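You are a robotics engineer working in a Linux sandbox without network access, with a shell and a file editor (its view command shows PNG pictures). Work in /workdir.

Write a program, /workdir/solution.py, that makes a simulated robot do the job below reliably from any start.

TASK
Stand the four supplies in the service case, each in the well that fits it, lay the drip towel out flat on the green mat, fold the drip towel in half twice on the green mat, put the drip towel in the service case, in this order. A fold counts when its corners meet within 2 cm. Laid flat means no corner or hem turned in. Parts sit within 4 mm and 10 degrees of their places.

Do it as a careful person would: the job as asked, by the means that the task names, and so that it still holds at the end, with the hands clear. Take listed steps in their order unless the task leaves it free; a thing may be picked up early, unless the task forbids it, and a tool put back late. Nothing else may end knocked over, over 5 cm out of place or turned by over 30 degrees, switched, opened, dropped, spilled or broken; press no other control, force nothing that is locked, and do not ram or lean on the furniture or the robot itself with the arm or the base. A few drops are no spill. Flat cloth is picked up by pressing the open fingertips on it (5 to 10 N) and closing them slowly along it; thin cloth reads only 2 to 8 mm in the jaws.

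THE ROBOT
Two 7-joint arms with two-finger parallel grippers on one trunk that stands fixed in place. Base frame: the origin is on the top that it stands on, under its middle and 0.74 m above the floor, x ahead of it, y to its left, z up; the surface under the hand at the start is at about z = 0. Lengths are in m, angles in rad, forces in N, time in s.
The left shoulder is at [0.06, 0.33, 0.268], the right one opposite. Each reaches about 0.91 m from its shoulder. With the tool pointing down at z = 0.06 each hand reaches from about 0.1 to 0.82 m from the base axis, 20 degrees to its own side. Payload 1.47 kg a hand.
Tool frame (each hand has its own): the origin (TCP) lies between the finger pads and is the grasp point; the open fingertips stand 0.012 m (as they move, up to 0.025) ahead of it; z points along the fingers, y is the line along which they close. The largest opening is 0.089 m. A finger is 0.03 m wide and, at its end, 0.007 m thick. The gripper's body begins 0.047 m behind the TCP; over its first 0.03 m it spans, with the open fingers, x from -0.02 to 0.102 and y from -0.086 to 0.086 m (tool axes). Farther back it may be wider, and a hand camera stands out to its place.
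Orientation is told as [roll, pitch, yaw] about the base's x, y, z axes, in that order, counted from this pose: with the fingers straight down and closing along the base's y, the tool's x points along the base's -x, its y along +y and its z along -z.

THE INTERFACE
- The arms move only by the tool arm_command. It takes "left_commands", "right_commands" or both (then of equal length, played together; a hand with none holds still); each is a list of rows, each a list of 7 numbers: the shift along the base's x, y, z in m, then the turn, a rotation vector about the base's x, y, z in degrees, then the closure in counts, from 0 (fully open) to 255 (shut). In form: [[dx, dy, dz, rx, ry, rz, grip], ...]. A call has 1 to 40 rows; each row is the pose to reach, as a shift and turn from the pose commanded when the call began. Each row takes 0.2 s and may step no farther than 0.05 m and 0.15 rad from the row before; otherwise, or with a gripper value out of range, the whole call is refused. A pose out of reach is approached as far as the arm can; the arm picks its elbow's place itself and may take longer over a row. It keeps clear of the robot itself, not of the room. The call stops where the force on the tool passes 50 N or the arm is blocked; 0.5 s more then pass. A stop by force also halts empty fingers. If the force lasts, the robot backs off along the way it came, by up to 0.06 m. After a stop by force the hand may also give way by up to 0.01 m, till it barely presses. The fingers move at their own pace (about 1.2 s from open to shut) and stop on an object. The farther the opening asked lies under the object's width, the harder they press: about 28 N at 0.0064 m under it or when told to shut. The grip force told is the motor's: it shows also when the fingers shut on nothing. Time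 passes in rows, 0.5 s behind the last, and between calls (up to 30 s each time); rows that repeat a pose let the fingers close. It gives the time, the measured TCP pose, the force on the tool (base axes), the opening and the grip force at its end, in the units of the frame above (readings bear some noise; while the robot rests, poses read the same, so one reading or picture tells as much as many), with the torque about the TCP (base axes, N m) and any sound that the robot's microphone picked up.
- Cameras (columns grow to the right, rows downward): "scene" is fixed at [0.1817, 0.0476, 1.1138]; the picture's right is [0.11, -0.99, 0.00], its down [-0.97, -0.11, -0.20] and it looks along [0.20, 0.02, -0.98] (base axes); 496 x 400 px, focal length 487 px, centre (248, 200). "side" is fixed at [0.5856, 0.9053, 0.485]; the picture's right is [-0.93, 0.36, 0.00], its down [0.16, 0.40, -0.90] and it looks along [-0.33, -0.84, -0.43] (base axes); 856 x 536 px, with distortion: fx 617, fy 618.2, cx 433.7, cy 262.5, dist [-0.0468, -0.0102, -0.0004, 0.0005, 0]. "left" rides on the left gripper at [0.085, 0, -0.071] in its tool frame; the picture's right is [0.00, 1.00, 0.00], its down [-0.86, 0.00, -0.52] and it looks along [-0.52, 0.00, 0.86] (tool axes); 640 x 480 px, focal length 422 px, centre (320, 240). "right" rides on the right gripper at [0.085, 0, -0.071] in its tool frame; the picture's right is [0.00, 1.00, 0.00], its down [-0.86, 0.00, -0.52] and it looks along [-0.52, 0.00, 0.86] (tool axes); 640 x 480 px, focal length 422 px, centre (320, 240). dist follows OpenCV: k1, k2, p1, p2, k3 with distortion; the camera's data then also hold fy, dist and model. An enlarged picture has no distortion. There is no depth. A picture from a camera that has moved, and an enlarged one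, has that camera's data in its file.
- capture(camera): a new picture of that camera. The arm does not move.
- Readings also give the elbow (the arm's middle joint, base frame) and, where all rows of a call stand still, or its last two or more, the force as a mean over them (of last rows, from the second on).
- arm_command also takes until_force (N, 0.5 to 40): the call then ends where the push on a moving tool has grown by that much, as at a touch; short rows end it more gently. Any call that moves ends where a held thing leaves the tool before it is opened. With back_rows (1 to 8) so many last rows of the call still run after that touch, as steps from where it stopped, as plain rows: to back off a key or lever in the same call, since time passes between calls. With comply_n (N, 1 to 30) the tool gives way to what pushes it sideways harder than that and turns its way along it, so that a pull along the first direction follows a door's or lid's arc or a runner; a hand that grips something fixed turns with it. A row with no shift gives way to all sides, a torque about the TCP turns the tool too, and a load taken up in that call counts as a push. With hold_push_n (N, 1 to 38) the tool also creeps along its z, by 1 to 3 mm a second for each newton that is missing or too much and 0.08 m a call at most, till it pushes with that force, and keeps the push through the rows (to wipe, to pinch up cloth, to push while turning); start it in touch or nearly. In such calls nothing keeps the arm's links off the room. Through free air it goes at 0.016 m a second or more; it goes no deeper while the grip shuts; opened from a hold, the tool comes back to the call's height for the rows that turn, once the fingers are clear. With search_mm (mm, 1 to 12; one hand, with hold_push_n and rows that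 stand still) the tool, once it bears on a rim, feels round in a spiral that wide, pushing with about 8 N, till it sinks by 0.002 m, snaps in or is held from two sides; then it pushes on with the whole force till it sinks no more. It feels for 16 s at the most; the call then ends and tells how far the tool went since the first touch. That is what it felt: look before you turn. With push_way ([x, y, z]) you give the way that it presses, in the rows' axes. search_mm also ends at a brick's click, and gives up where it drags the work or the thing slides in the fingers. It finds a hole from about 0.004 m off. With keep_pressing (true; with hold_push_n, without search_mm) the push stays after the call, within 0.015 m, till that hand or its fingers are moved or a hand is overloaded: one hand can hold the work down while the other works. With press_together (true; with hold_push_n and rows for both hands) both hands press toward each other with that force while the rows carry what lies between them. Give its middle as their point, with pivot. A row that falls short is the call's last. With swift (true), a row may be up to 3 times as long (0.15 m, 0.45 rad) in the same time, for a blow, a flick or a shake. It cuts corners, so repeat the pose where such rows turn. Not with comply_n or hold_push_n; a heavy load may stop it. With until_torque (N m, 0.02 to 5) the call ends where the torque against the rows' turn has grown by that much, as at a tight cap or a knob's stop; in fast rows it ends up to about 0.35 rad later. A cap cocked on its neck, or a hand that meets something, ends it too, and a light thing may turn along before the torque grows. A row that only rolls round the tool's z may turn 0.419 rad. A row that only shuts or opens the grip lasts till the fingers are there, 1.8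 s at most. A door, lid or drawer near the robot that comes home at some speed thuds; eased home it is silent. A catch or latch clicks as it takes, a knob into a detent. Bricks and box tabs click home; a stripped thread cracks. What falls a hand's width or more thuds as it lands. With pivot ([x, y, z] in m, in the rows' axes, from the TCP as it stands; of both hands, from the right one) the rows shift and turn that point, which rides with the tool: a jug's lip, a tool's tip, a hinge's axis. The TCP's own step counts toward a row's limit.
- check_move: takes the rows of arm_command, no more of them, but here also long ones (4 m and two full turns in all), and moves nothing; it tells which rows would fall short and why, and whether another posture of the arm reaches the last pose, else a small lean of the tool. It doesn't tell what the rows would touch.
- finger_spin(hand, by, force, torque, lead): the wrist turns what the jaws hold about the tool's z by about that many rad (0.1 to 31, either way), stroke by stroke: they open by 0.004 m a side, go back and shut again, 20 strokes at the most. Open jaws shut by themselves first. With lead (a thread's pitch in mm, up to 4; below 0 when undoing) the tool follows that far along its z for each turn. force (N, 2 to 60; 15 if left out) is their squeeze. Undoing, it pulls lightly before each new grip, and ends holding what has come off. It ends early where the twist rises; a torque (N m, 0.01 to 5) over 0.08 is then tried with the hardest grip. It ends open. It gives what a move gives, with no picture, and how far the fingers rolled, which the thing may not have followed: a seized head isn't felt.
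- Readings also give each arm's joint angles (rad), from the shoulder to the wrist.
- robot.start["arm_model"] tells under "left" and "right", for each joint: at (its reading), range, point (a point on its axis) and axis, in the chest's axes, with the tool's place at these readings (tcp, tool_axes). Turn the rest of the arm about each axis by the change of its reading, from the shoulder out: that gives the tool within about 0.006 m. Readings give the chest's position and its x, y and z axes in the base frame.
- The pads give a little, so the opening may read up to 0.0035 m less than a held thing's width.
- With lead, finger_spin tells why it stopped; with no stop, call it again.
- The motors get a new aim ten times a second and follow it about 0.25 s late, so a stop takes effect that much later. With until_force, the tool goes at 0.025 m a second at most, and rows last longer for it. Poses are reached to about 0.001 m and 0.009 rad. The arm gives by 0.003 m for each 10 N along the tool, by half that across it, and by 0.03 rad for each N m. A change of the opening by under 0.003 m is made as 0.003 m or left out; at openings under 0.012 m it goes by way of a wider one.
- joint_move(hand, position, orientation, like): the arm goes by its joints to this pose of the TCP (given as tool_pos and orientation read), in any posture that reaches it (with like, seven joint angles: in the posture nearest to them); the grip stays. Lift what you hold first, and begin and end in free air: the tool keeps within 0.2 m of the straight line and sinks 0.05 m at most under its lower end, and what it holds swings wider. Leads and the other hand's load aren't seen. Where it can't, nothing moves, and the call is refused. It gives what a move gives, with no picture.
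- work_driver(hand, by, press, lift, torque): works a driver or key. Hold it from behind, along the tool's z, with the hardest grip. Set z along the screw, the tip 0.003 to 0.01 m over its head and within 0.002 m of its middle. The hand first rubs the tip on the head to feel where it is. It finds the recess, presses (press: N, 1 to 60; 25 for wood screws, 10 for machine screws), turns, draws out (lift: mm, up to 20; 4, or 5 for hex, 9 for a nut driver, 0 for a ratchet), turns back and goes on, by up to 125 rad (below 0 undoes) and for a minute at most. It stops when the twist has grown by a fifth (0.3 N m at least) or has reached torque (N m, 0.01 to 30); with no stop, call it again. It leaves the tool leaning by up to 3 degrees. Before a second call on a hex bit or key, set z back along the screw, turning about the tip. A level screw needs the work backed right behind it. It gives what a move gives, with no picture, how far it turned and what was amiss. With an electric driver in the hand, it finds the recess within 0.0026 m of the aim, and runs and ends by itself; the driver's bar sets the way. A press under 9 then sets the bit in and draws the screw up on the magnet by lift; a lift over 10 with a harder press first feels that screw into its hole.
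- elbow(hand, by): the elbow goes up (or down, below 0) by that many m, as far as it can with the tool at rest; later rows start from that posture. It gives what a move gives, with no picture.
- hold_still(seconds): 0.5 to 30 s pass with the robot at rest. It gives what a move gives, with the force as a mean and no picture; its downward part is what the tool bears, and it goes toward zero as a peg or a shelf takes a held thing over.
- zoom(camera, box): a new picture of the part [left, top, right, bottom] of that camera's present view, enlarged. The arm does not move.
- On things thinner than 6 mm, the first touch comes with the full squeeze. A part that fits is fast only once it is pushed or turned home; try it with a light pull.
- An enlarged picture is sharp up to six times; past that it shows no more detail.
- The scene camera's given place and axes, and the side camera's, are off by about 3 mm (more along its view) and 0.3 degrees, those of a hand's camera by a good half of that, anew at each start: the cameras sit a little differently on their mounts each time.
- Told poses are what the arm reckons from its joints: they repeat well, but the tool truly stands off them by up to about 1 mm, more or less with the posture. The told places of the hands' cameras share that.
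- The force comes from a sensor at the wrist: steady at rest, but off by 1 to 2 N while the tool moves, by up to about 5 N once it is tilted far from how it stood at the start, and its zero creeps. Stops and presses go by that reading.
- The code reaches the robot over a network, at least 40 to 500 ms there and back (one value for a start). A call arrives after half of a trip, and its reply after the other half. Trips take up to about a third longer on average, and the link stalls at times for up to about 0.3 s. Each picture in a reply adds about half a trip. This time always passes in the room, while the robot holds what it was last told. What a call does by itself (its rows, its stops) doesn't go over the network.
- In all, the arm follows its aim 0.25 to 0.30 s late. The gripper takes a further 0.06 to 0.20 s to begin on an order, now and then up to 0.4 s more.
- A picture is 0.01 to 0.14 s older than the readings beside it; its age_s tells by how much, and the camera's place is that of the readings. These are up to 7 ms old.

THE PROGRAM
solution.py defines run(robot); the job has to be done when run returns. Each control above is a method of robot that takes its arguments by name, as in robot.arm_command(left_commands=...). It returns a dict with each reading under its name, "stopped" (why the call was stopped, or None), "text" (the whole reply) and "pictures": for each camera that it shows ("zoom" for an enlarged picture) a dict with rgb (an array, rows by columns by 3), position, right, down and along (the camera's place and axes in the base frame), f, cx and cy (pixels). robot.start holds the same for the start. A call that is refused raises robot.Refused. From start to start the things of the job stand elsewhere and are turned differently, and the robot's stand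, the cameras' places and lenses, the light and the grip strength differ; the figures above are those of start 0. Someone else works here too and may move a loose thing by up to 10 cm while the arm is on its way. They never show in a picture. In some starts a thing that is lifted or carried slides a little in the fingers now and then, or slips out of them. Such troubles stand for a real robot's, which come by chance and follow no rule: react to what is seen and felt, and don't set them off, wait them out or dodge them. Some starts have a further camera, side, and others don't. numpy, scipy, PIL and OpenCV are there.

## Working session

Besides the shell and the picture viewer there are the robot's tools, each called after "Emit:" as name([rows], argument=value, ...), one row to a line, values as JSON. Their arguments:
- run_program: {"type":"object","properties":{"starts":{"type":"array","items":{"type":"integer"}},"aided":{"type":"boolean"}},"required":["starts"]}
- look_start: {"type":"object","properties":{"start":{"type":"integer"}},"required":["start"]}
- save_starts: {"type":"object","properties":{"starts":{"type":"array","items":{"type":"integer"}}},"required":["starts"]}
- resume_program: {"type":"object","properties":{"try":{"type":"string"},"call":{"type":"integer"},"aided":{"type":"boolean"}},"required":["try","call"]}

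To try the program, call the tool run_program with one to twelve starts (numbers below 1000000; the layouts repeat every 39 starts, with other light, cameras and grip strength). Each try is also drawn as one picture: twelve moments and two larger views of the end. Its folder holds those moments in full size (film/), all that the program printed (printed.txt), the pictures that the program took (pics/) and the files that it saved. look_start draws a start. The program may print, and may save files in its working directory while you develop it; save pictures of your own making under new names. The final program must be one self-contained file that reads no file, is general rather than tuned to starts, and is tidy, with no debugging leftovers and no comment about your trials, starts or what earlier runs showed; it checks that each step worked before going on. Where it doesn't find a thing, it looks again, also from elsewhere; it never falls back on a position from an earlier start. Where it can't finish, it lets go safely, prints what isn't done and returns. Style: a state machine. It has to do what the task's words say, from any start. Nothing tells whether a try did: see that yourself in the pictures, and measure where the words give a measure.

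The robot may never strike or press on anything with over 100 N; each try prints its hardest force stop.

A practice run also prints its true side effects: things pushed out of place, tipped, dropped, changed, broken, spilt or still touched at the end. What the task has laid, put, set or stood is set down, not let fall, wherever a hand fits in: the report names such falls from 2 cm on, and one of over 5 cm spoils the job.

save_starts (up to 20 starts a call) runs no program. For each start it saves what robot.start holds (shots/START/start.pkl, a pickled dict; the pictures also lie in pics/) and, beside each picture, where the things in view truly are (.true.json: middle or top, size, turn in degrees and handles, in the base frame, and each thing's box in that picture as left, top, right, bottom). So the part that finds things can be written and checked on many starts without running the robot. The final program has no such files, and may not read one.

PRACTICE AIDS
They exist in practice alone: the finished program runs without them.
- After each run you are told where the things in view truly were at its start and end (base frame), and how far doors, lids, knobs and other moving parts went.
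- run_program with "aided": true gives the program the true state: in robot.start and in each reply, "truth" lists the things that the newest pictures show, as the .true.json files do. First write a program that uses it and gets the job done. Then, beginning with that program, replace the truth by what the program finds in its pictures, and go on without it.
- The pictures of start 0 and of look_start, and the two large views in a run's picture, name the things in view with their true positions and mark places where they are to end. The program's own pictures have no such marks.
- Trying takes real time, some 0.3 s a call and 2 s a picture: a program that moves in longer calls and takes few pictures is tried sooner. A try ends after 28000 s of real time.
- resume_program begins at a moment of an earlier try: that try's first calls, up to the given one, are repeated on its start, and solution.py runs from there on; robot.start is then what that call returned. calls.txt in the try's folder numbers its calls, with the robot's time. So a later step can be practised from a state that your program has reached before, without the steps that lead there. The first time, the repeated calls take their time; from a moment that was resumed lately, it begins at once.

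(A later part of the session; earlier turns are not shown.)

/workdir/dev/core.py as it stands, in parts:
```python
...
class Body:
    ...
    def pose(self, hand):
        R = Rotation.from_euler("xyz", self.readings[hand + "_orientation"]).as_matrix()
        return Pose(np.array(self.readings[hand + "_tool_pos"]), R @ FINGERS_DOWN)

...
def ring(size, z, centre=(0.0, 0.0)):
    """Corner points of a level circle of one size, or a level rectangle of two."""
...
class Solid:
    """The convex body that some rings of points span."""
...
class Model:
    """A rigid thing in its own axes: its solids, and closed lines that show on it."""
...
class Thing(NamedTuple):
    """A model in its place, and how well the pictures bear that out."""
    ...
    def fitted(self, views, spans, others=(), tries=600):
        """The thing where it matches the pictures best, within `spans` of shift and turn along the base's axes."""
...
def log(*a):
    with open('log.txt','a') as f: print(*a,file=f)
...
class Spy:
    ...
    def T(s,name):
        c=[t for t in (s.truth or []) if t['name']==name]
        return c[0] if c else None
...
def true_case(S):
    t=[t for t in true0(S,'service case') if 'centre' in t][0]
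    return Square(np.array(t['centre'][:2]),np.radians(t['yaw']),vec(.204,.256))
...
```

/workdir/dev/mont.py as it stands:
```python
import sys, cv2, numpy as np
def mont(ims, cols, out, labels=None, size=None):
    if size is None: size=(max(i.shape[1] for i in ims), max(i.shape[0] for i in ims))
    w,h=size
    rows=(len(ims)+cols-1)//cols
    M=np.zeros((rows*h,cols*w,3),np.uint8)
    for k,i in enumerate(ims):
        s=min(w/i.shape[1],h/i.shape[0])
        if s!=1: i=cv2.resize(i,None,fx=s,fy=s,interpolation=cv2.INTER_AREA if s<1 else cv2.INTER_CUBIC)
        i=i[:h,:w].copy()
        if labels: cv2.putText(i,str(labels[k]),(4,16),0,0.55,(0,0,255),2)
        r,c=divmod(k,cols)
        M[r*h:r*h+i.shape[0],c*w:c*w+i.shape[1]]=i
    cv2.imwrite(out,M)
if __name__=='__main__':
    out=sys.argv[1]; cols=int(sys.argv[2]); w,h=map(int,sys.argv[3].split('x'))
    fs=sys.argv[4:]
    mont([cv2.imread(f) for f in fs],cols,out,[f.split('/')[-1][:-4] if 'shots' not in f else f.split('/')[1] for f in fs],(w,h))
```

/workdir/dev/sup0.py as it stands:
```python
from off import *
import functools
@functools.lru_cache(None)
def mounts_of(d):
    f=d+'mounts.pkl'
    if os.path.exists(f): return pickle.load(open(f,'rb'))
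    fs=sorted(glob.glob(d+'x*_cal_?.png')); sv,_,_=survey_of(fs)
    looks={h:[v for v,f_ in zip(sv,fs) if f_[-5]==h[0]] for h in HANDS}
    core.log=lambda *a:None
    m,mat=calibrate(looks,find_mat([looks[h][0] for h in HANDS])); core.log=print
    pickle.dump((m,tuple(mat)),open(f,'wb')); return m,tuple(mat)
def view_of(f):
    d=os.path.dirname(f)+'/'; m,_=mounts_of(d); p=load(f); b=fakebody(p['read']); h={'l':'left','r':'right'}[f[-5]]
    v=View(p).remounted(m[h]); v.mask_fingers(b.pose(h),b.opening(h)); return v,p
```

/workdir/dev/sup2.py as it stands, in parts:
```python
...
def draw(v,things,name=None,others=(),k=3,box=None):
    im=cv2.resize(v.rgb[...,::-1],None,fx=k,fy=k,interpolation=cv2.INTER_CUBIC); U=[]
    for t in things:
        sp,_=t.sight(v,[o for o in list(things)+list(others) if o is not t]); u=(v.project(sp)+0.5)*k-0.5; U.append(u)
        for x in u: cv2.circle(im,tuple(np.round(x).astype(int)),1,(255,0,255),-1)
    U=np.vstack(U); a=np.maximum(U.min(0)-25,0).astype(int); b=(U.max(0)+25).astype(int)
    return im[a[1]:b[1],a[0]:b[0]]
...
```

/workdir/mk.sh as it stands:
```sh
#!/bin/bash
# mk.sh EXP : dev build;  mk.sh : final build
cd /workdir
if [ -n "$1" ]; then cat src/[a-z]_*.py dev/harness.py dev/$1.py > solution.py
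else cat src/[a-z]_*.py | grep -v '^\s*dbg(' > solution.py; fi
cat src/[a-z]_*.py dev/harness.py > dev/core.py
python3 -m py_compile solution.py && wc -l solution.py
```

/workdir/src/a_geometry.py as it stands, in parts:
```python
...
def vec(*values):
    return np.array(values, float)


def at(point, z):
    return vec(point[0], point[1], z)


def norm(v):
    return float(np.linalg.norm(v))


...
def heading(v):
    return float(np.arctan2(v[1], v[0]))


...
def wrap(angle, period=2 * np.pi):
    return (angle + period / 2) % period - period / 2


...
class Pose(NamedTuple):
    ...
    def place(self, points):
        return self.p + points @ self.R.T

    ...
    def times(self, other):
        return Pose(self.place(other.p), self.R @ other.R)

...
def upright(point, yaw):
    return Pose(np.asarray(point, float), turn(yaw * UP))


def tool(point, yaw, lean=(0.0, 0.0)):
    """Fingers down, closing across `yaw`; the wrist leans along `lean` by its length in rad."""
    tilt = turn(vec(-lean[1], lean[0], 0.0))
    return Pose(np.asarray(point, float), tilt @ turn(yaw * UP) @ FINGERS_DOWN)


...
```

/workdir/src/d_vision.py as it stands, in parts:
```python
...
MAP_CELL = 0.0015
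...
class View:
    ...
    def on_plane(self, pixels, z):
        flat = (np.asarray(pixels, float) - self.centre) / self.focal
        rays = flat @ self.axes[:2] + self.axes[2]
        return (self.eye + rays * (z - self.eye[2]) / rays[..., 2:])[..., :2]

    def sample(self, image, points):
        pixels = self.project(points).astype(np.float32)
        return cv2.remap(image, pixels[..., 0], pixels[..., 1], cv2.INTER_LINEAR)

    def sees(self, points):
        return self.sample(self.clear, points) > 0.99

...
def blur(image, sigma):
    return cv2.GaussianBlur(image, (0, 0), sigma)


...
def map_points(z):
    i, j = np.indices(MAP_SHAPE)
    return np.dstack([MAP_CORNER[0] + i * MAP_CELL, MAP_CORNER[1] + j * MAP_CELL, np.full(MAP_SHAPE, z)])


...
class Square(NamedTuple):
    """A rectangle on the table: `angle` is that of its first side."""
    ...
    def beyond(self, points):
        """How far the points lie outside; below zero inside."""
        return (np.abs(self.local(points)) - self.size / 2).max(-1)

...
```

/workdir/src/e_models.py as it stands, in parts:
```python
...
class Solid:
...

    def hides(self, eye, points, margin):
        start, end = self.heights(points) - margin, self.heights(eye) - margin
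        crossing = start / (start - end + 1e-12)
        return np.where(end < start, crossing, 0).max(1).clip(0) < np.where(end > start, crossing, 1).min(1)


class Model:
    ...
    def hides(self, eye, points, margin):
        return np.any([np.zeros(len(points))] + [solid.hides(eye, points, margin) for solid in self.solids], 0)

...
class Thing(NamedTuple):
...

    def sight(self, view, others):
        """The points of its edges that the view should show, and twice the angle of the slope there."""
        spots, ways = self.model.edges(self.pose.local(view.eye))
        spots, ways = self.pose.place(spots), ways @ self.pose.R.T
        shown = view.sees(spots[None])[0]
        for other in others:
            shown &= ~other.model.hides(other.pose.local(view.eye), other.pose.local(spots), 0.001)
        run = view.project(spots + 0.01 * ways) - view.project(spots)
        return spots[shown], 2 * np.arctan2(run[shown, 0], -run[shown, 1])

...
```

View /workdir/dev/m0.png

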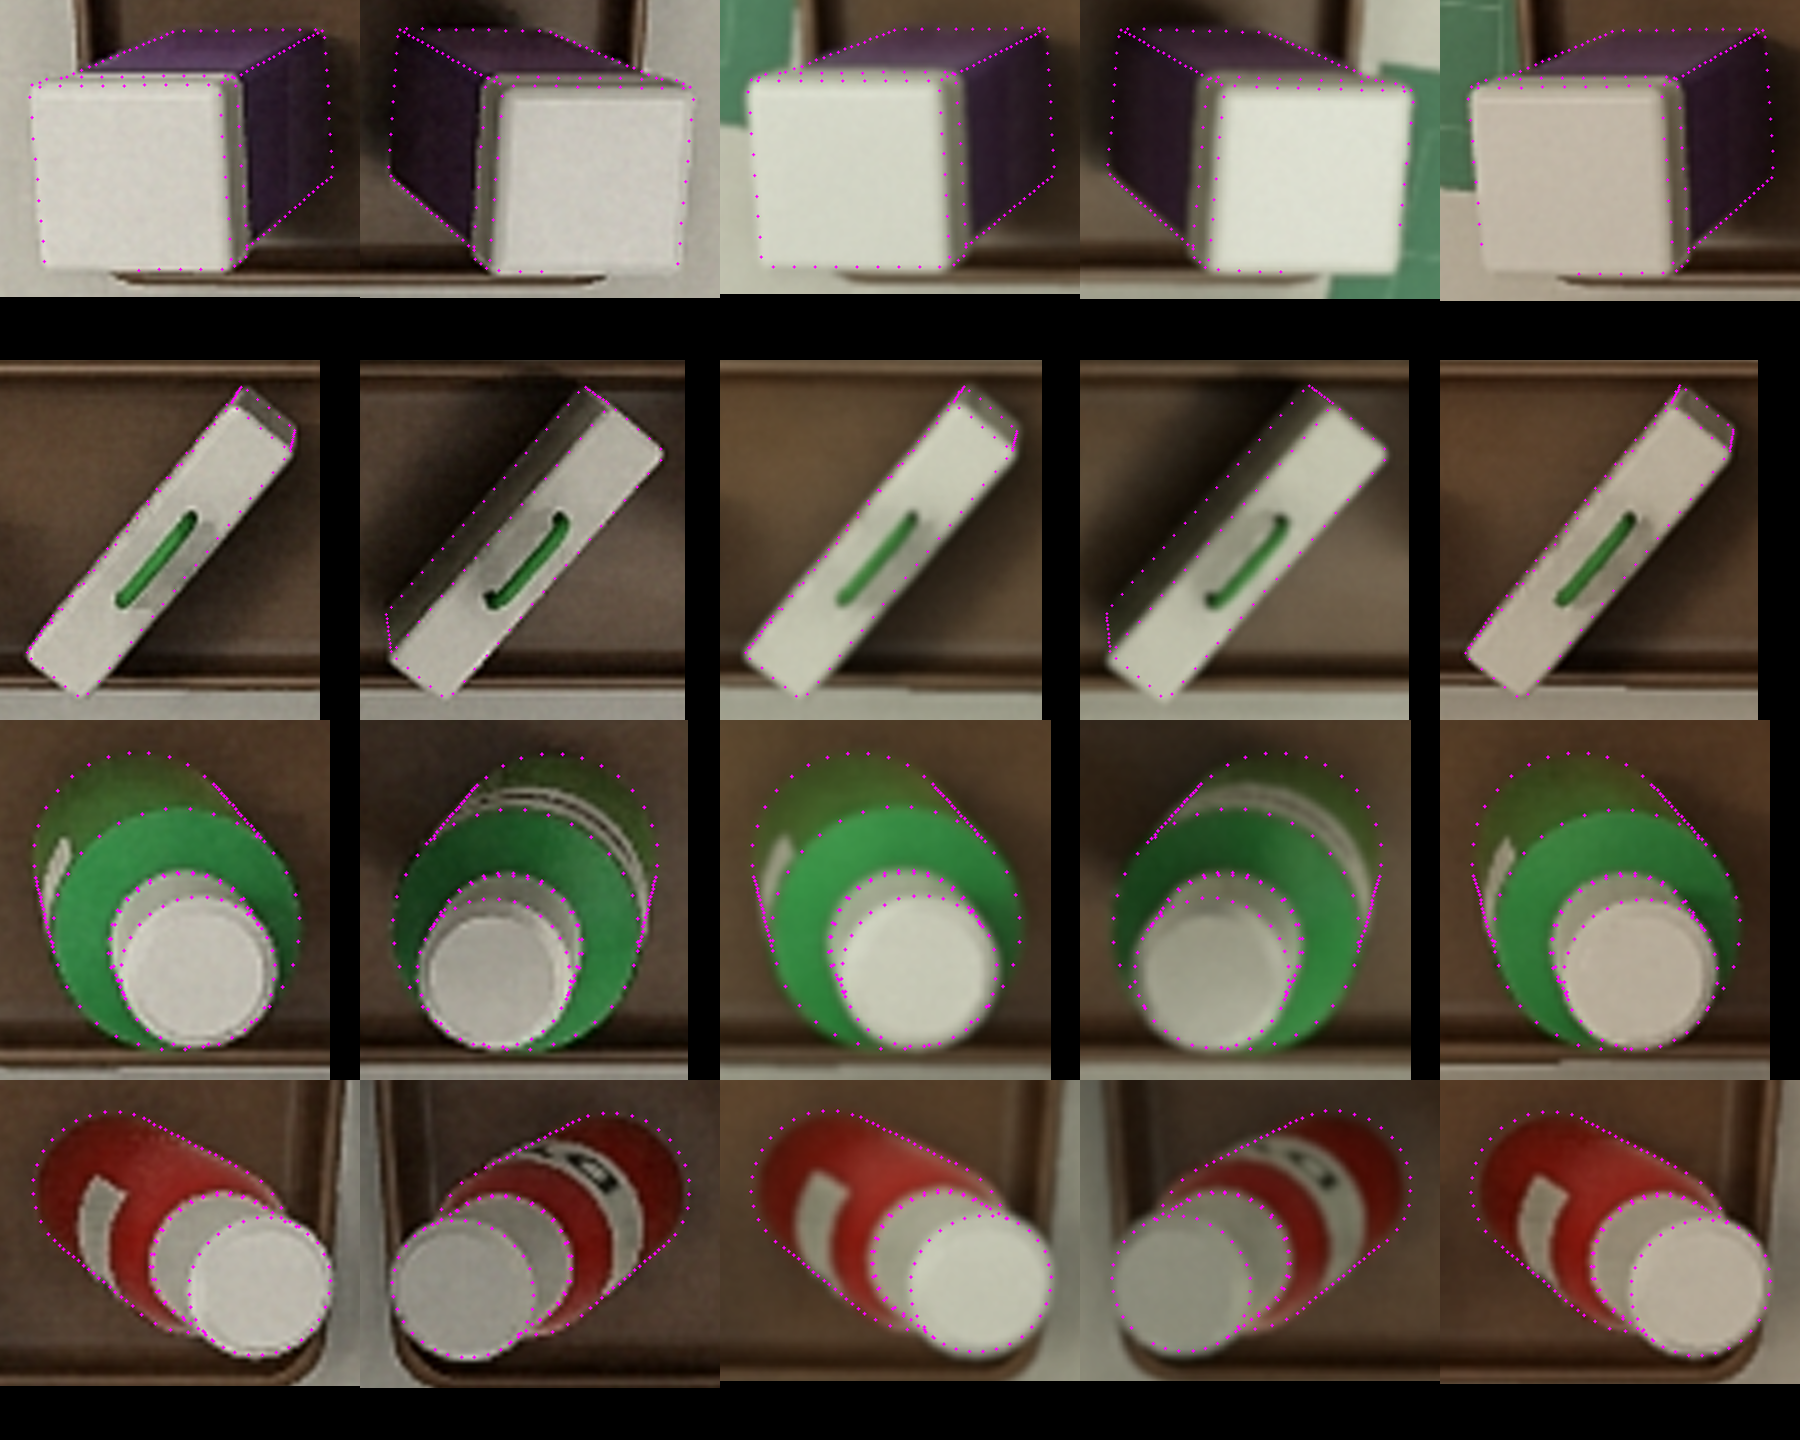

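```bash
cd /workdir; cat > src/f_supplies.py <<'E'

# ---------------------------------------------------------------- the case and the supplies

FLOOR = 0.004                     # height of the floors of the supply tray, the case and its wells
RIM = 0.02                        # height of the wells' rims
CASE_SIZE = vec(0.204, 0.256)
CASE_MIDDLE = vec(0.0, 0.1006)    # the case's own axes begin at the row of wells, and x runs along it
COMPARTMENT_MIDDLE = vec(0.0, 0.1246)
COMPARTMENT_SIZE = vec(0.196, 0.199)


def block(size, low, high, centre=(0.0, 0.0)):
    return Solid(ring(size, low, centre), ring(size, high, centre))


def flask(width, shoulder, neck, top):
    return Model([Solid(ring(width, 0), ring(width, shoulder), ring(0.0163, neck)), block(0.0161, neck, top)])


class Supply(NamedTuple):
    name: str
    model: Model
    width: float                  # between the fingers
    symmetry: int                 # the number of turns about its axis in which it looks the same
    tint: np.ndarray              # its colour, as weights of red, green and blue
    spot: tuple                   # size and height of the coloured part
    grip: float                   # height of the fingertips over its foot
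    well_size: object
    well_x: float

    def turns(self):
        return np.arange(self.symmetry) * 2 * np.pi / self.symmetry

    def yaw_span(self, span):
        return span if self.symmetry <= 4 else 0.0

    def well(self, case):
        return case.times(upright(vec(self.well_x, 0, FLOOR), 0.0))

    def grasp(self, pitch):
        """The tool's pose in the supply's axes; with a pitch above zero the hand camera rises over it."""
        return tool(vec(0, 0, self.grip + 0.025 * np.cos(pitch) + 0.015 * abs(np.sin(pitch))), 0.0, (pitch, 0.0))


SUPPLIES = (
    Supply("power bridge", Model([block((0.052, 0.012), 0, 0.029)]),
           0.012, 2, vec(-0.5, 1, -0.5), (0.0017, 0.037), 0.018, (0.0541, 0.0143), 0.0638),
    Supply("test strip tub", Model([block((0.0235, 0.0235), 0, 0.047), block((0.0245, 0.0245), 0.047, 0.055)]),
           0.025, 4, vec(0.3, -1, 0.7), (0.005, 0.025), 0.029, (0.0262, 0.0262), 0.011),
    Supply("dye dropper", flask(0.021, 0.043, 0.049, 0.063),
           0.021, 12, vec(1, -0.7, -0.3), (0.006, 0.028), 0.029, 0.0229, -0.0297),
    Supply("inhibitor bottle", flask(0.028, 0.048, 0.0555, 0.07),
           0.028, 12, vec(-0.6, 1, -0.4), (0.008, 0.04), 0.029, 0.0298, -0.0726))
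CASE = Model([block((0.196, 0.0485), 0, RIM, (0, 0.0008))]
             + [block((0.004, CASE_SIZE[1]), 0, 0.03, CASE_MIDDLE + (x, 0)) for x in (-0.1, 0.1)]
             + [block((CASE_SIZE[0], 0.004), 0, 0.03, CASE_MIDDLE + (0, y)) for y in (-0.126, 0.126)])
WELLS = Model([], [ring(supply.well_size, RIM + 0.0002, (supply.well_x, 0)) for supply in SUPPLIES])


def footprint(pose, middle, size):
    return Square(pose.place(at(middle, 0))[:2], heading(pose.R[:, 0]), size)


def case_guesses(view):
    """Poses at which the picture shows a dark box with a lighter strip full of dark holes."""
    cell, points = 2 * MAP_CELL, map_points(RIM)[::2, ::2]
    light = view.sample(blur(np.log(np.float32(view.rgb).mean(2) + 40), 1), points)
    light = np.where(view.sees(points), light, np.median(light[view.sees(points)]))
    offsets, found = np.moveaxis(np.mgrid[-60:61, -60:61], 0, -1) * cell, []
    for angle in np.radians(np.arange(0, 360, 4)):
        local = Square(vec(0, 0), angle, CASE_SIZE).local(offsets) + CASE_MIDDLE
        outside = Square(CASE_MIDDLE, 0.0, CASE_SIZE).beyond(local)
        holes = np.any([Square(vec(supply.well_x, 0), 0.0, supply.well_size * vec(0.7, 0.7)).beyond(local) < 0
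                        for supply in SUPPLIES], 0)
        strip = (outside < -0.004) & (local[..., 1] < 0.023) & ~holes
        parts = ((outside > 0.004) & (outside < 0.018), 1), ((outside < 0) & (local[..., 1] > 0.03), -1), (strip, 1), (holes, -1)
        scores = cv2.filter2D(light, -1, np.float32(sum(sign * part / part.sum() for part, sign in parts)))
        centre = points[np.unravel_index(scores.argmax(), scores.shape)][:2]
        found.append((scores.max(), angle, Square(centre, angle, CASE_SIZE).place(*-CASE_MIDDLE)))
    return [upright(at(origin, 0), angle) for _, angle, origin in sorted(found, key=lambda f: -f[0])[:4]]


def colour_spots(view, supply):
    """Where the supply may stand, going by the spots of its colour, the clearest first."""
    size, height = supply.spot
    sigma, logs = size * view.focal / view.eye[2], np.log(np.float32(view.rgb) + 30)
    tint = np.float32(logs @ supply.tint)
    spots = blur(tint, sigma) - cv2.morphologyEx(blur(tint, sigma), cv2.MORPH_OPEN, np.ones((int(5 * sigma),) * 2))
    spots *= view.clear * blur(np.float32(view.rgb[..., 0]) / 255, 2 * sigma) ** (size < 0.003)
    rows, columns = np.nonzero((spots == ndimage.maximum_filter(spots, 21)) & (spots > 0.4 * spots.max()))
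    order = np.argsort(-spots[rows, columns])[:4]
    return view.on_plane(np.column_stack([columns, rows])[order], FLOOR + height)


def hand_points(opening):
    """Points on the fingers, the gripper's body and its camera, in the tool's axes."""
    fingers = [(x, side * (opening / 2 + y), z) for x in (-0.015, 0, 0.015) for side in (-1, 1)
               for z, thickness in ((0.024, 0.007), (0.01, 0.009), (-0.005, 0.012), (-0.02, 0.02), (-0.035, 0.03))
               for y in (0, thickness)]
    body = [(x, y, -0.047) for x in (-0.02, 0.02) for y in np.linspace(-0.06, 0.06, 7)]
    return np.array(fingers + body + [(x, y, -0.047) for x in np.linspace(0.06, 0.105, 4) for y in (-0.02, 0, 0.02)])
E
./mk.sh exp18; cat > dev/sup3.py <<'E'
from sup2 import *
from mont import mont
ims=[]
for S in (0,1,2,3,4,5,6,7,8,13,20,26):
    f=glob.glob(f'/workdir/runs/024_start{S}/x*_case_l.png')[0]; v,p=view_of(f); c=true_case(S); t0=time.time()
    G=[Thing(WELLS,g).fitted([v],(.008,.008,0,0,0,.06),[Thing(CASE,g)]) for g in case_guesses(v)]
    g=max(G,key=lambda t:t.score); fp=footprint(g.pose,CASE_MIDDLE,CASE_SIZE)
    print(S,'case',np.round([t.score for t in G],2),(fp.centre-c.centre)*1000,round(np.degrees(wrap(fp.angle-c.angle)),1),round(time.time()-t0,1)); T=[g]
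    for s in SUPPLIES:
        tr=np.array(TT(p,s.name)['centre'][:2]); out=[]; best=None
        for c_ in colour_spots(v,s):
            F=[Thing(s.model,upright(at(c_,FLOOR),y)).fitted([v],(.012,.012,0,0,0,s.yaw_span(.2))) for y in np.arange(0,2*np.pi/s.symmetry,0.3 if s.symmetry<5 else 9)]
            b=max(F,key=lambda t:t.score); out.append(f"({norm(c_-tr)*1000:.0f} {norm(b.pose.p[:2]-tr)*1000:.0f} {b.score:.2f})"); best=b if best is None or b.score>best.score else best
        print('   ',s.name[:9],*out,round(time.time()-t0,1)); T.append(best)
    ims.append(draw(v,T,k=2))
mont(ims,4,'/workdir/dev/m0.png',['']*12,(500,400))
E
cd dev; python3 sup3.py
```

```text
1590 solution.py
0 case [0. 0. 0. 0.] [ 0. -1.] -1.0 1.7
    power bri (48 40 0.37) (3 1 0.67) (322 314 0.47) (67 77 0.42) 2.7
    test stri (12 1 0.50) (162 171 0.35) (405 400 0.38) (366 360 0.26) 3.3
    dye dropp (10 1 0.65) (233 225 0.34) (246 243 0.35) (50 59 0.22) 3.4
    inhibitor (11 1 0.63) 3.5
1 case [0. 0. 0. 0.] [-3.  0.] -1.0 1.6
    power bri (45 39 0.38) (3 7 0.61) (314 305 0.35) (313 279 0.35) 2.3
    test stri (14 1 0.41) (165 170 0.32) (400 419 0.36) (461 446 0.52) 2.8
    dye dropp (11 2 0.61) (297 276 0.37) (245 250 0.35) (261 256 0.30) 3.0
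    inhibitor (11 1 0.55) 3.0
2 case [0. 0. 0. 0.] [-2. -3.] 0.0 1.8
    power bri (46 40 0.39) (1 2 0.62) (326 337 0.43) (342 337 0.44) 2.7
    test stri (14 2 0.42) (163 169 0.36) (437 434 0.37) (113 115 0.32) 3.1
    dye dropp (11 3 0.62) (283 274 0.34) (265 262 0.31) (53 58 0.20) 3.2
    inhibitor (12 3 0.57) 3.2
3 case [0. 0. 0. 0.] [-1. -1.] -2.0 1.0
    power bri (6 2 0.66) (49 49 0.32) (321 313 0.49) (67 79 0.36) 1.5
    test stri (11 2 0.53) (161 172 0.37) (115 112 0.35) (409 405 0.41) 1.8
    dye dropp (10 1 0.64) (280 269 0.38) (53 61 0.19) (251 251 0.33) 1.8
    inhibitor (8 2 0.63) 1.9
4 case [0. 0. 0. 0.] [ 1. -1.] 0.0 1.3
    power bri (46 40 0.40) (334 326 0.49) (2 1 0.67) (321 326 0.50) 2.2
    test stri (13 0 0.48) (164 169 0.37) (428 425 0.41) (115 116 0.39) 2.8
    dye dropp (10 1 0.66) (274 265 0.38) (255 252 0.38) (65 53 0.52) 2.9
    inhibitor (10 1 0.63) 2.9
5 case [0. 0. 0. 0.] [2. 4.] -2.0 1.7
    power bri (336 331 0.44) (313 330 0.42) (4 4 0.63) (46 44 0.27) 2.6
    test stri (8 3 0.49) (423 419 0.37) (385 392 0.28) (293 301 0.24) 3.1
    dye dropp (276 272 0.37) (15 5 0.45) (258 258 0.34) (48 54 0.20) 3.2
    inhibitor (10 4 0.49) 3.3
6 case [0. 0. 0. 0.] [-1. -3.] 2.0 1.6
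    power bri (47 43 0.31) (328 320 0.46) (309 320 0.46) (4 0 0.64) 2.6
    test stri (12 1 0.50) (162 169 0.36) (414 411 0.37) (380 387 0.26) 3.2
    dye dropp (9 1 0.63) (295 284 0.34) (54 52 0.47) (266 266 0.33) 3.3
    inhibitor (8 1 0.59) 3.3
7 case [0. 0. 0. 0.] [-1.  1.] -2.0 1.6
    power bri (44 38 0.35) (315 322 0.45) (306 322 0.42) (329 321 0.43) 2.6
    test stri (13 2 0.43) (163 169 0.35) (415 415 0.37) (375 367 0.29) 3.2
    dye dropp (9 2 0.61) (248 240 0.35) (51 60 0.19) (68 60 0.20) 3.3
    inhibitor (10 2 0.57) 3.4
8 case [0. 0. 0. 0.] [-1.  3.] -2.0 1.6
    power bri (46 39 0.33) (336 342 0.46) (350 342 0.45) (65 78 0.36) 2.4
    test stri (12 1 0.44) (163 167 0.37) (431 425 0.36) (391 384 0.26) 3.0
    dye dropp (10 1 0.58) (292 287 0.35) (274 269 0.35) (68 60 0.22) 3.1
    inhibitor (10 1 0.57) 3.2
13 case [0. 0. 0. 0.] [ 0. -1.] 2.0 1.3
    power bri (50 49 0.38) (5 0 0.67) (301 294 0.49) (69 79 0.43) 1.9
    test stri (12 0 0.54) (162 164 0.37) (395 392 0.40) (117 115 0.38) 2.4
    dye dropp (9 0 0.70) (251 239 0.39) (53 33 0.20) (206 207 0.34) 2.5
    inhibitor (8 1 0.67) 2.5
20 case [0. 0. 0. 0.] [1. 1.] -2.0 1.4
    power bri (317 327 0.44) (333 328 0.44) (4 1 0.61) 2.1
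    test stri (12 1 0.50) (415 414 0.38) (373 365 0.33) 2.5
    dye dropp (260 252 0.34) (18 1 0.43) (275 272 0.34) (77 77 0.24) 2.5
    inhibitor (16 1 0.50) 2.6
26 case [0. 0. 0. 0.] [-2.  1.] -1.0 1.5
    power bri (53 49 0.34) (2 2 0.68) (286 278 0.51) (68 81 0.39) 2.3
    test stri (163 171 0.36) (15 2 0.56) (375 370 0.36) (341 337 0.31) 2.8
    dye dropp (10 1 0.68) (238 228 0.37) (219 211 0.35) (51 40 0.18) 2.9
    inhibitor (10 2 0.67) 3.0
```

```bash
cd /workdir; python3 - <<'E'
s=open('src/f_supplies.py').read()
s=s.replace('''    tint: np.ndarray              # its colour, as weights of red, green and blue
''','''    tint: tuple                   # weights of red, green and blue; its colour makes both sums high
''')
s=s.replace("0.012, 2, vec(-0.5, 1, -0.5),","0.012, 2, GREEN,").replace("vec(0.3, -1, 0.7)","PURPLE").replace("vec(1, -0.7, -0.3)","RED").replace("vec(-0.6, 1, -0.4)","GREEN")
s=s.replace('''COMPARTMENT_SIZE = vec(0.196, 0.199)
''','''COMPARTMENT_SIZE = vec(0.196, 0.199)
GREEN, PURPLE, RED = ((-1, 1, 0), (0, 1, -1)), ((1, -1, 0), (0, -1, 1)), ((1, -2, 1), (1, 0, -1))
''')
a=s.index("CASE = Model("); b=s.index("WELLS = ")
s=s[:a]+'''WALLS = Model([block((0.004, CASE_SIZE[1]), 0, 0.03, CASE_MIDDLE + (x, 0)) for x in (-0.1, 0.1)]
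              + [block((CASE_SIZE[0], 0.004), 0, 0.03, CASE_MIDDLE + (0, y)) for y in (-0.126, 0.126)])
CASE = Model(WALLS.solids + [block((0.196, 0.0485), 0, RIM, (0, 0.0008))])
'''+s[b:]
s=s.replace("RIM + 0.0002","RIM")
a=s.index("def colour_spots"); b=s.index("def hand_points")
s=s[:a]+'''def colour_spots(view, supply):
    """How strongly each pixel stands out in the supply's colour, in spots of the right size."""
    sigma = supply.spot[0] * view.focal / view.eye[2]
    tint = blur((np.log(np.float32(view.rgb) + 30) @ np.float32(supply.tint).T).min(2), sigma).clip(-0.05)
    return (tint - cv2.morphologyEx(tint, cv2.MORPH_OPEN, np.ones((int(6 * sigma),) * 2))) * view.clear


def supply_guesses(view, supply, others):
    """Poses at which the supply may stand, going by its colour."""
    spots = colour_spots(view, supply)
    rows, columns = np.nonzero((spots == ndimage.maximum_filter(spots, 21)) & (spots > 0.03))
    order = np.argsort(-spots[rows, columns])[:40]
    points = np.array([at(p, FLOOR + supply.spot[1]) for p in view.on_plane(np.column_stack([columns, rows])[order], FLOOR + supply.spot[1])])
    return [(p, spots[rows, columns][i]) for p, i in zip(points, order) if not any(other.hides(view.eye, p[None], 0.003)[0] for other in others)]


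'''+s[b:]
open('src/f_supplies.py','w').write(s)
s=open('src/e_models.py').read()
s=s.replace('''    def sight(self''','''    def hides(self, eye, points, margin):
        return self.model.hides(self.pose.local(eye), self.pose.local(points), margin)

    def sight(self''').replace("~other.model.hides(other.pose.local(view.eye), other.pose.local(spots), 0.001)","~other.hides(view.eye, spots, 0.001)")
open('src/e_models.py','w').write(s)
E
./mk.sh exp18; cat > dev/sup3.py <<'E'
from sup2 import *
from mont import mont
ims=[]
for S in (0,1,2,3,4,5,6,7,8,13,20,26):
    f=glob.glob(f'/workdir/runs/024_start{S}/x*_case_l.png')[0]; v,p=view_of(f); c=true_case(S); t0=time.time()
    G=[Thing(WELLS,g).fitted([v],(.008,.008,0,0,0,.06),[Thing(WALLS,g)]) for g in case_guesses(v)]
    g=max(G,key=lambda t:t.score); fp=footprint(g.pose,CASE_MIDDLE,CASE_SIZE)
    print(S,'case',np.round([t.score for t in G],2),(fp.centre-c.centre)*1000,round(np.degrees(wrap(fp.angle-c.angle)),1),round(time.time()-t0,1)); T=[]
    for s in SUPPLIES[::-1]:
        tr=np.array(TT(p,s.name)['centre'][:2]); out=[]; best=None
        for c_,r in supply_guesses(v,s,T)[:4]:
            c_=c_[:2]
            F=[Thing(s.model,upright(at(c_,FLOOR),y)).fitted([v],(.012,.012,0,0,0,s.yaw_span(.2)),T) for y in np.arange(0,2*np.pi/s.symmetry,0.3 if s.symmetry<5 else 9)]
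            b=max(F,key=lambda t:t.score); out.append(f"({r:.2f}: {norm(c_-tr)*1000:.0f} {norm(b.pose.p[:2]-tr)*1000:.0f} {b.score:.2f})"); best=b if best is None or b.score>best.score else best
        print('   ',s.name[:9],*out,round(time.time()-t0,1)); T.append(best)
    ims.append(draw(v,T+[g],k=2))
mont(ims,4,'/workdir/dev/m0.png',['']*12,(500,400))
E
cd dev; python3 sup3.py
```

```text
1598 solution.py
0 case [0.77 0.25 0.25 0.76] [ 0.842 -0.445] -0.6 1.7
    inhibitor (0.36: 9 1 0.64) (0.03: 378 377 0.17) (0.03: 123 117 0.29) 1.9
    dye dropp (0.53: 8 1 0.66) (0.06: 151 169 0.31) (0.06: 178 173 0.28) (0.04: 92 99 0.35) 2.0
    test stri (0.25: 12 1 0.50) 2.1
    power bri (0.22: 3 1 0.67) (0.06: 168 166 0.21) (0.06: 233 232 0.24) (0.06: 205 209 0.23) 3.0
1 case [0.74 0.3  0.26 0.33] [-1.177 -0.431] -0.2 2.0
    inhibitor (0.38: 9 1 0.55) (0.12: 138 133 0.23) (0.11: 390 376 0.16) (0.09: 367 376 0.17) 2.1
    dye dropp (0.52: 10 2 0.61) (0.09: 150 159 0.28) 2.2
    test stri (0.23: 13 1 0.41) 2.4
    power bri (0.11: 3 7 0.61) (0.09: 340 338 0.21) (0.06: 232 242 0.29) (0.06: 215 224 0.27) 3.4
2 case [0.74 0.29 0.73 0.73] [-0.901 -1.28 ] 0.3 1.8
    inhibitor (0.33: 11 3 0.57) (0.05: 126 115 0.26) 1.9
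    dye dropp (0.48: 11 3 0.62) (0.11: 151 160 0.28) (0.08: 172 160 0.27) (0.04: 93 100 0.36) 2.1
    test stri (0.23: 14 2 0.42) 2.3
    power bri (0.15: 2 2 0.62) (0.07: 192 191 0.21) (0.07: 79 67 0.31) (0.07: 206 208 0.20) 3.2
3 case [0.79 0.8  0.27 0.35] [ 0.285 -1.857] 0.1 1.9
    inhibitor (0.35: 8 2 0.63) (0.06: 76 60 0.21) (0.05: 268 279 0.14) (0.05: 59 48 0.33) 2.1
    dye dropp (0.52: 10 1 0.64) (0.06: 154 168 0.33) 2.2
    test stri (0.18: 11 2 0.53) 2.4
    power bri (0.24: 4 2 0.66) (0.08: 335 324 0.28) (0.08: 342 346 0.33) (0.06: 153 143 0.21) 3.4
4 case [0.78 0.26 0.25 0.25] [ 0.285 -0.25 ] -0.3 1.9
    inhibitor (0.34: 8 1 0.63) (0.08: 129 116 0.30) (0.04: 64 51 0.20) (0.04: 113 91 0.20) 2.0
    dye dropp (0.50: 9 1 0.67) (0.11: 151 160 0.29) 2.1
    test stri (0.18: 12 0 0.48) 2.3
    power bri (0.17: 4 1 0.67) (0.06: 88 77 0.31) (0.06: 160 157 0.23) (0.06: 112 107 0.31) 3.2
5 case [0.75 0.75 0.33 0.28] [2.74  1.352] 0.1 1.8
    inhibitor (0.29: 10 4 0.49) 1.8
    dye dropp (0.25: 15 5 0.45) (0.11: 150 159 0.29) 1.9
    test stri (0.23: 8 3 0.49) 2.1
    power bri (0.17: 45 31 0.30) (0.12: 4 4 0.63) (0.07: 102 104 0.28) (0.07: 129 125 0.27) 3.0
6 case [0.77 0.76 0.3  0.3 ] [ 0.312 -0.717] 0.4 1.7
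    inhibitor (0.34: 8 1 0.59) (0.05: 61 57 0.09) (0.05: 250 238 0.14) (0.05: 277 289 0.13) 1.9
    dye dropp (0.49: 9 1 0.63) (0.07: 150 161 0.29) (0.06: 177 161 0.28) 2.0
    test stri (0.18: 12 1 0.51) 2.2
    power bri (0.17: 3 0 0.64) (0.05: 206 217 0.27) (0.05: 158 160 0.20) (0.05: 84 82 0.27) 3.1
7 case [0.74 0.74 0.32 0.27] [-0.306 -0.685] -0.4 1.9
    inhibitor (0.35: 8 2 0.58) 2.0
    dye dropp (0.52: 9 2 0.61) (0.12: 153 161 0.30) 2.1
    test stri (0.22: 13 2 0.43) 2.3
    power bri (0.14: 2 2 0.61) (0.07: 196 193 0.22) (0.07: 239 240 0.19) (0.07: 127 132 0.26) 3.3
8 case [0.75 0.75 0.33 0.27] [-0.409  0.377] -0.3 1.5
    inhibitor (0.36: 9 1 0.57) (0.04: 124 117 0.29) (0.03: 286 276 0.15) 1.6
    dye dropp (0.55: 8 1 0.57) (0.08: 151 162 0.28) (0.03: 91 97 0.34) 1.7
    test stri (0.24: 12 1 0.44) 1.8
    power bri (0.13: 3 1 0.65) (0.06: 359 350 0.33) (0.06: 212 209 0.21) (0.06: 231 243 0.29) 2.6
13 case [0.81 0.81 0.23 0.79] [0.878 0.1  ] 0.3 1.2
    inhibitor (0.32: 7 1 0.67) 1.3
    dye dropp (0.50: 8 0 0.70) (0.09: 151 161 0.32) (0.07: 178 168 0.31) (0.03: 91 99 0.31) 1.4
    test stri (0.16: 10 0 0.55) 1.5
    power bri (0.25: 2 0 0.68) (0.06: 164 166 0.21) (0.06: 199 203 0.23) (0.06: 183 193 0.23) 2.3
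20 case [0.74 0.74 0.34 0.29] [ 0.187 -0.278] 0.1 1.4
    inhibitor (0.29: 16 1 0.50) (0.03: 503 496 0.13) (0.03: 537 531 0.18) (0.03: 576 568 0.11) 1.5
    dye dropp (0.30: 18 1 0.43) (0.08: 149 160 0.30) (0.06: 172 160 0.30) (0.05: 90 95 0.32) 1.6
    test stri (0.27: 12 1 0.50) 1.8
    power bri (0.18: 44 41 0.31) (0.12: 4 1 0.61) (0.06: 169 172 0.20) (0.06: 126 136 0.28) 2.4
26 case [0.79 0.31 0.78 0.26] [-1.028  0.47 ] -0.3 1.6
    inhibitor (0.30: 8 2 0.67) 1.7
    dye dropp (0.44: 9 1 0.68) (0.08: 150 160 0.31) (0.07: 174 167 0.30) 1.8
    test stri (0.12: 14 2 0.57) 2.0
    power bri (0.23: 3 2 0.68) (0.06: 173 172 0.18) (0.06: 232 237 0.21) (0.06: 190 189 0.19) 3.1
```

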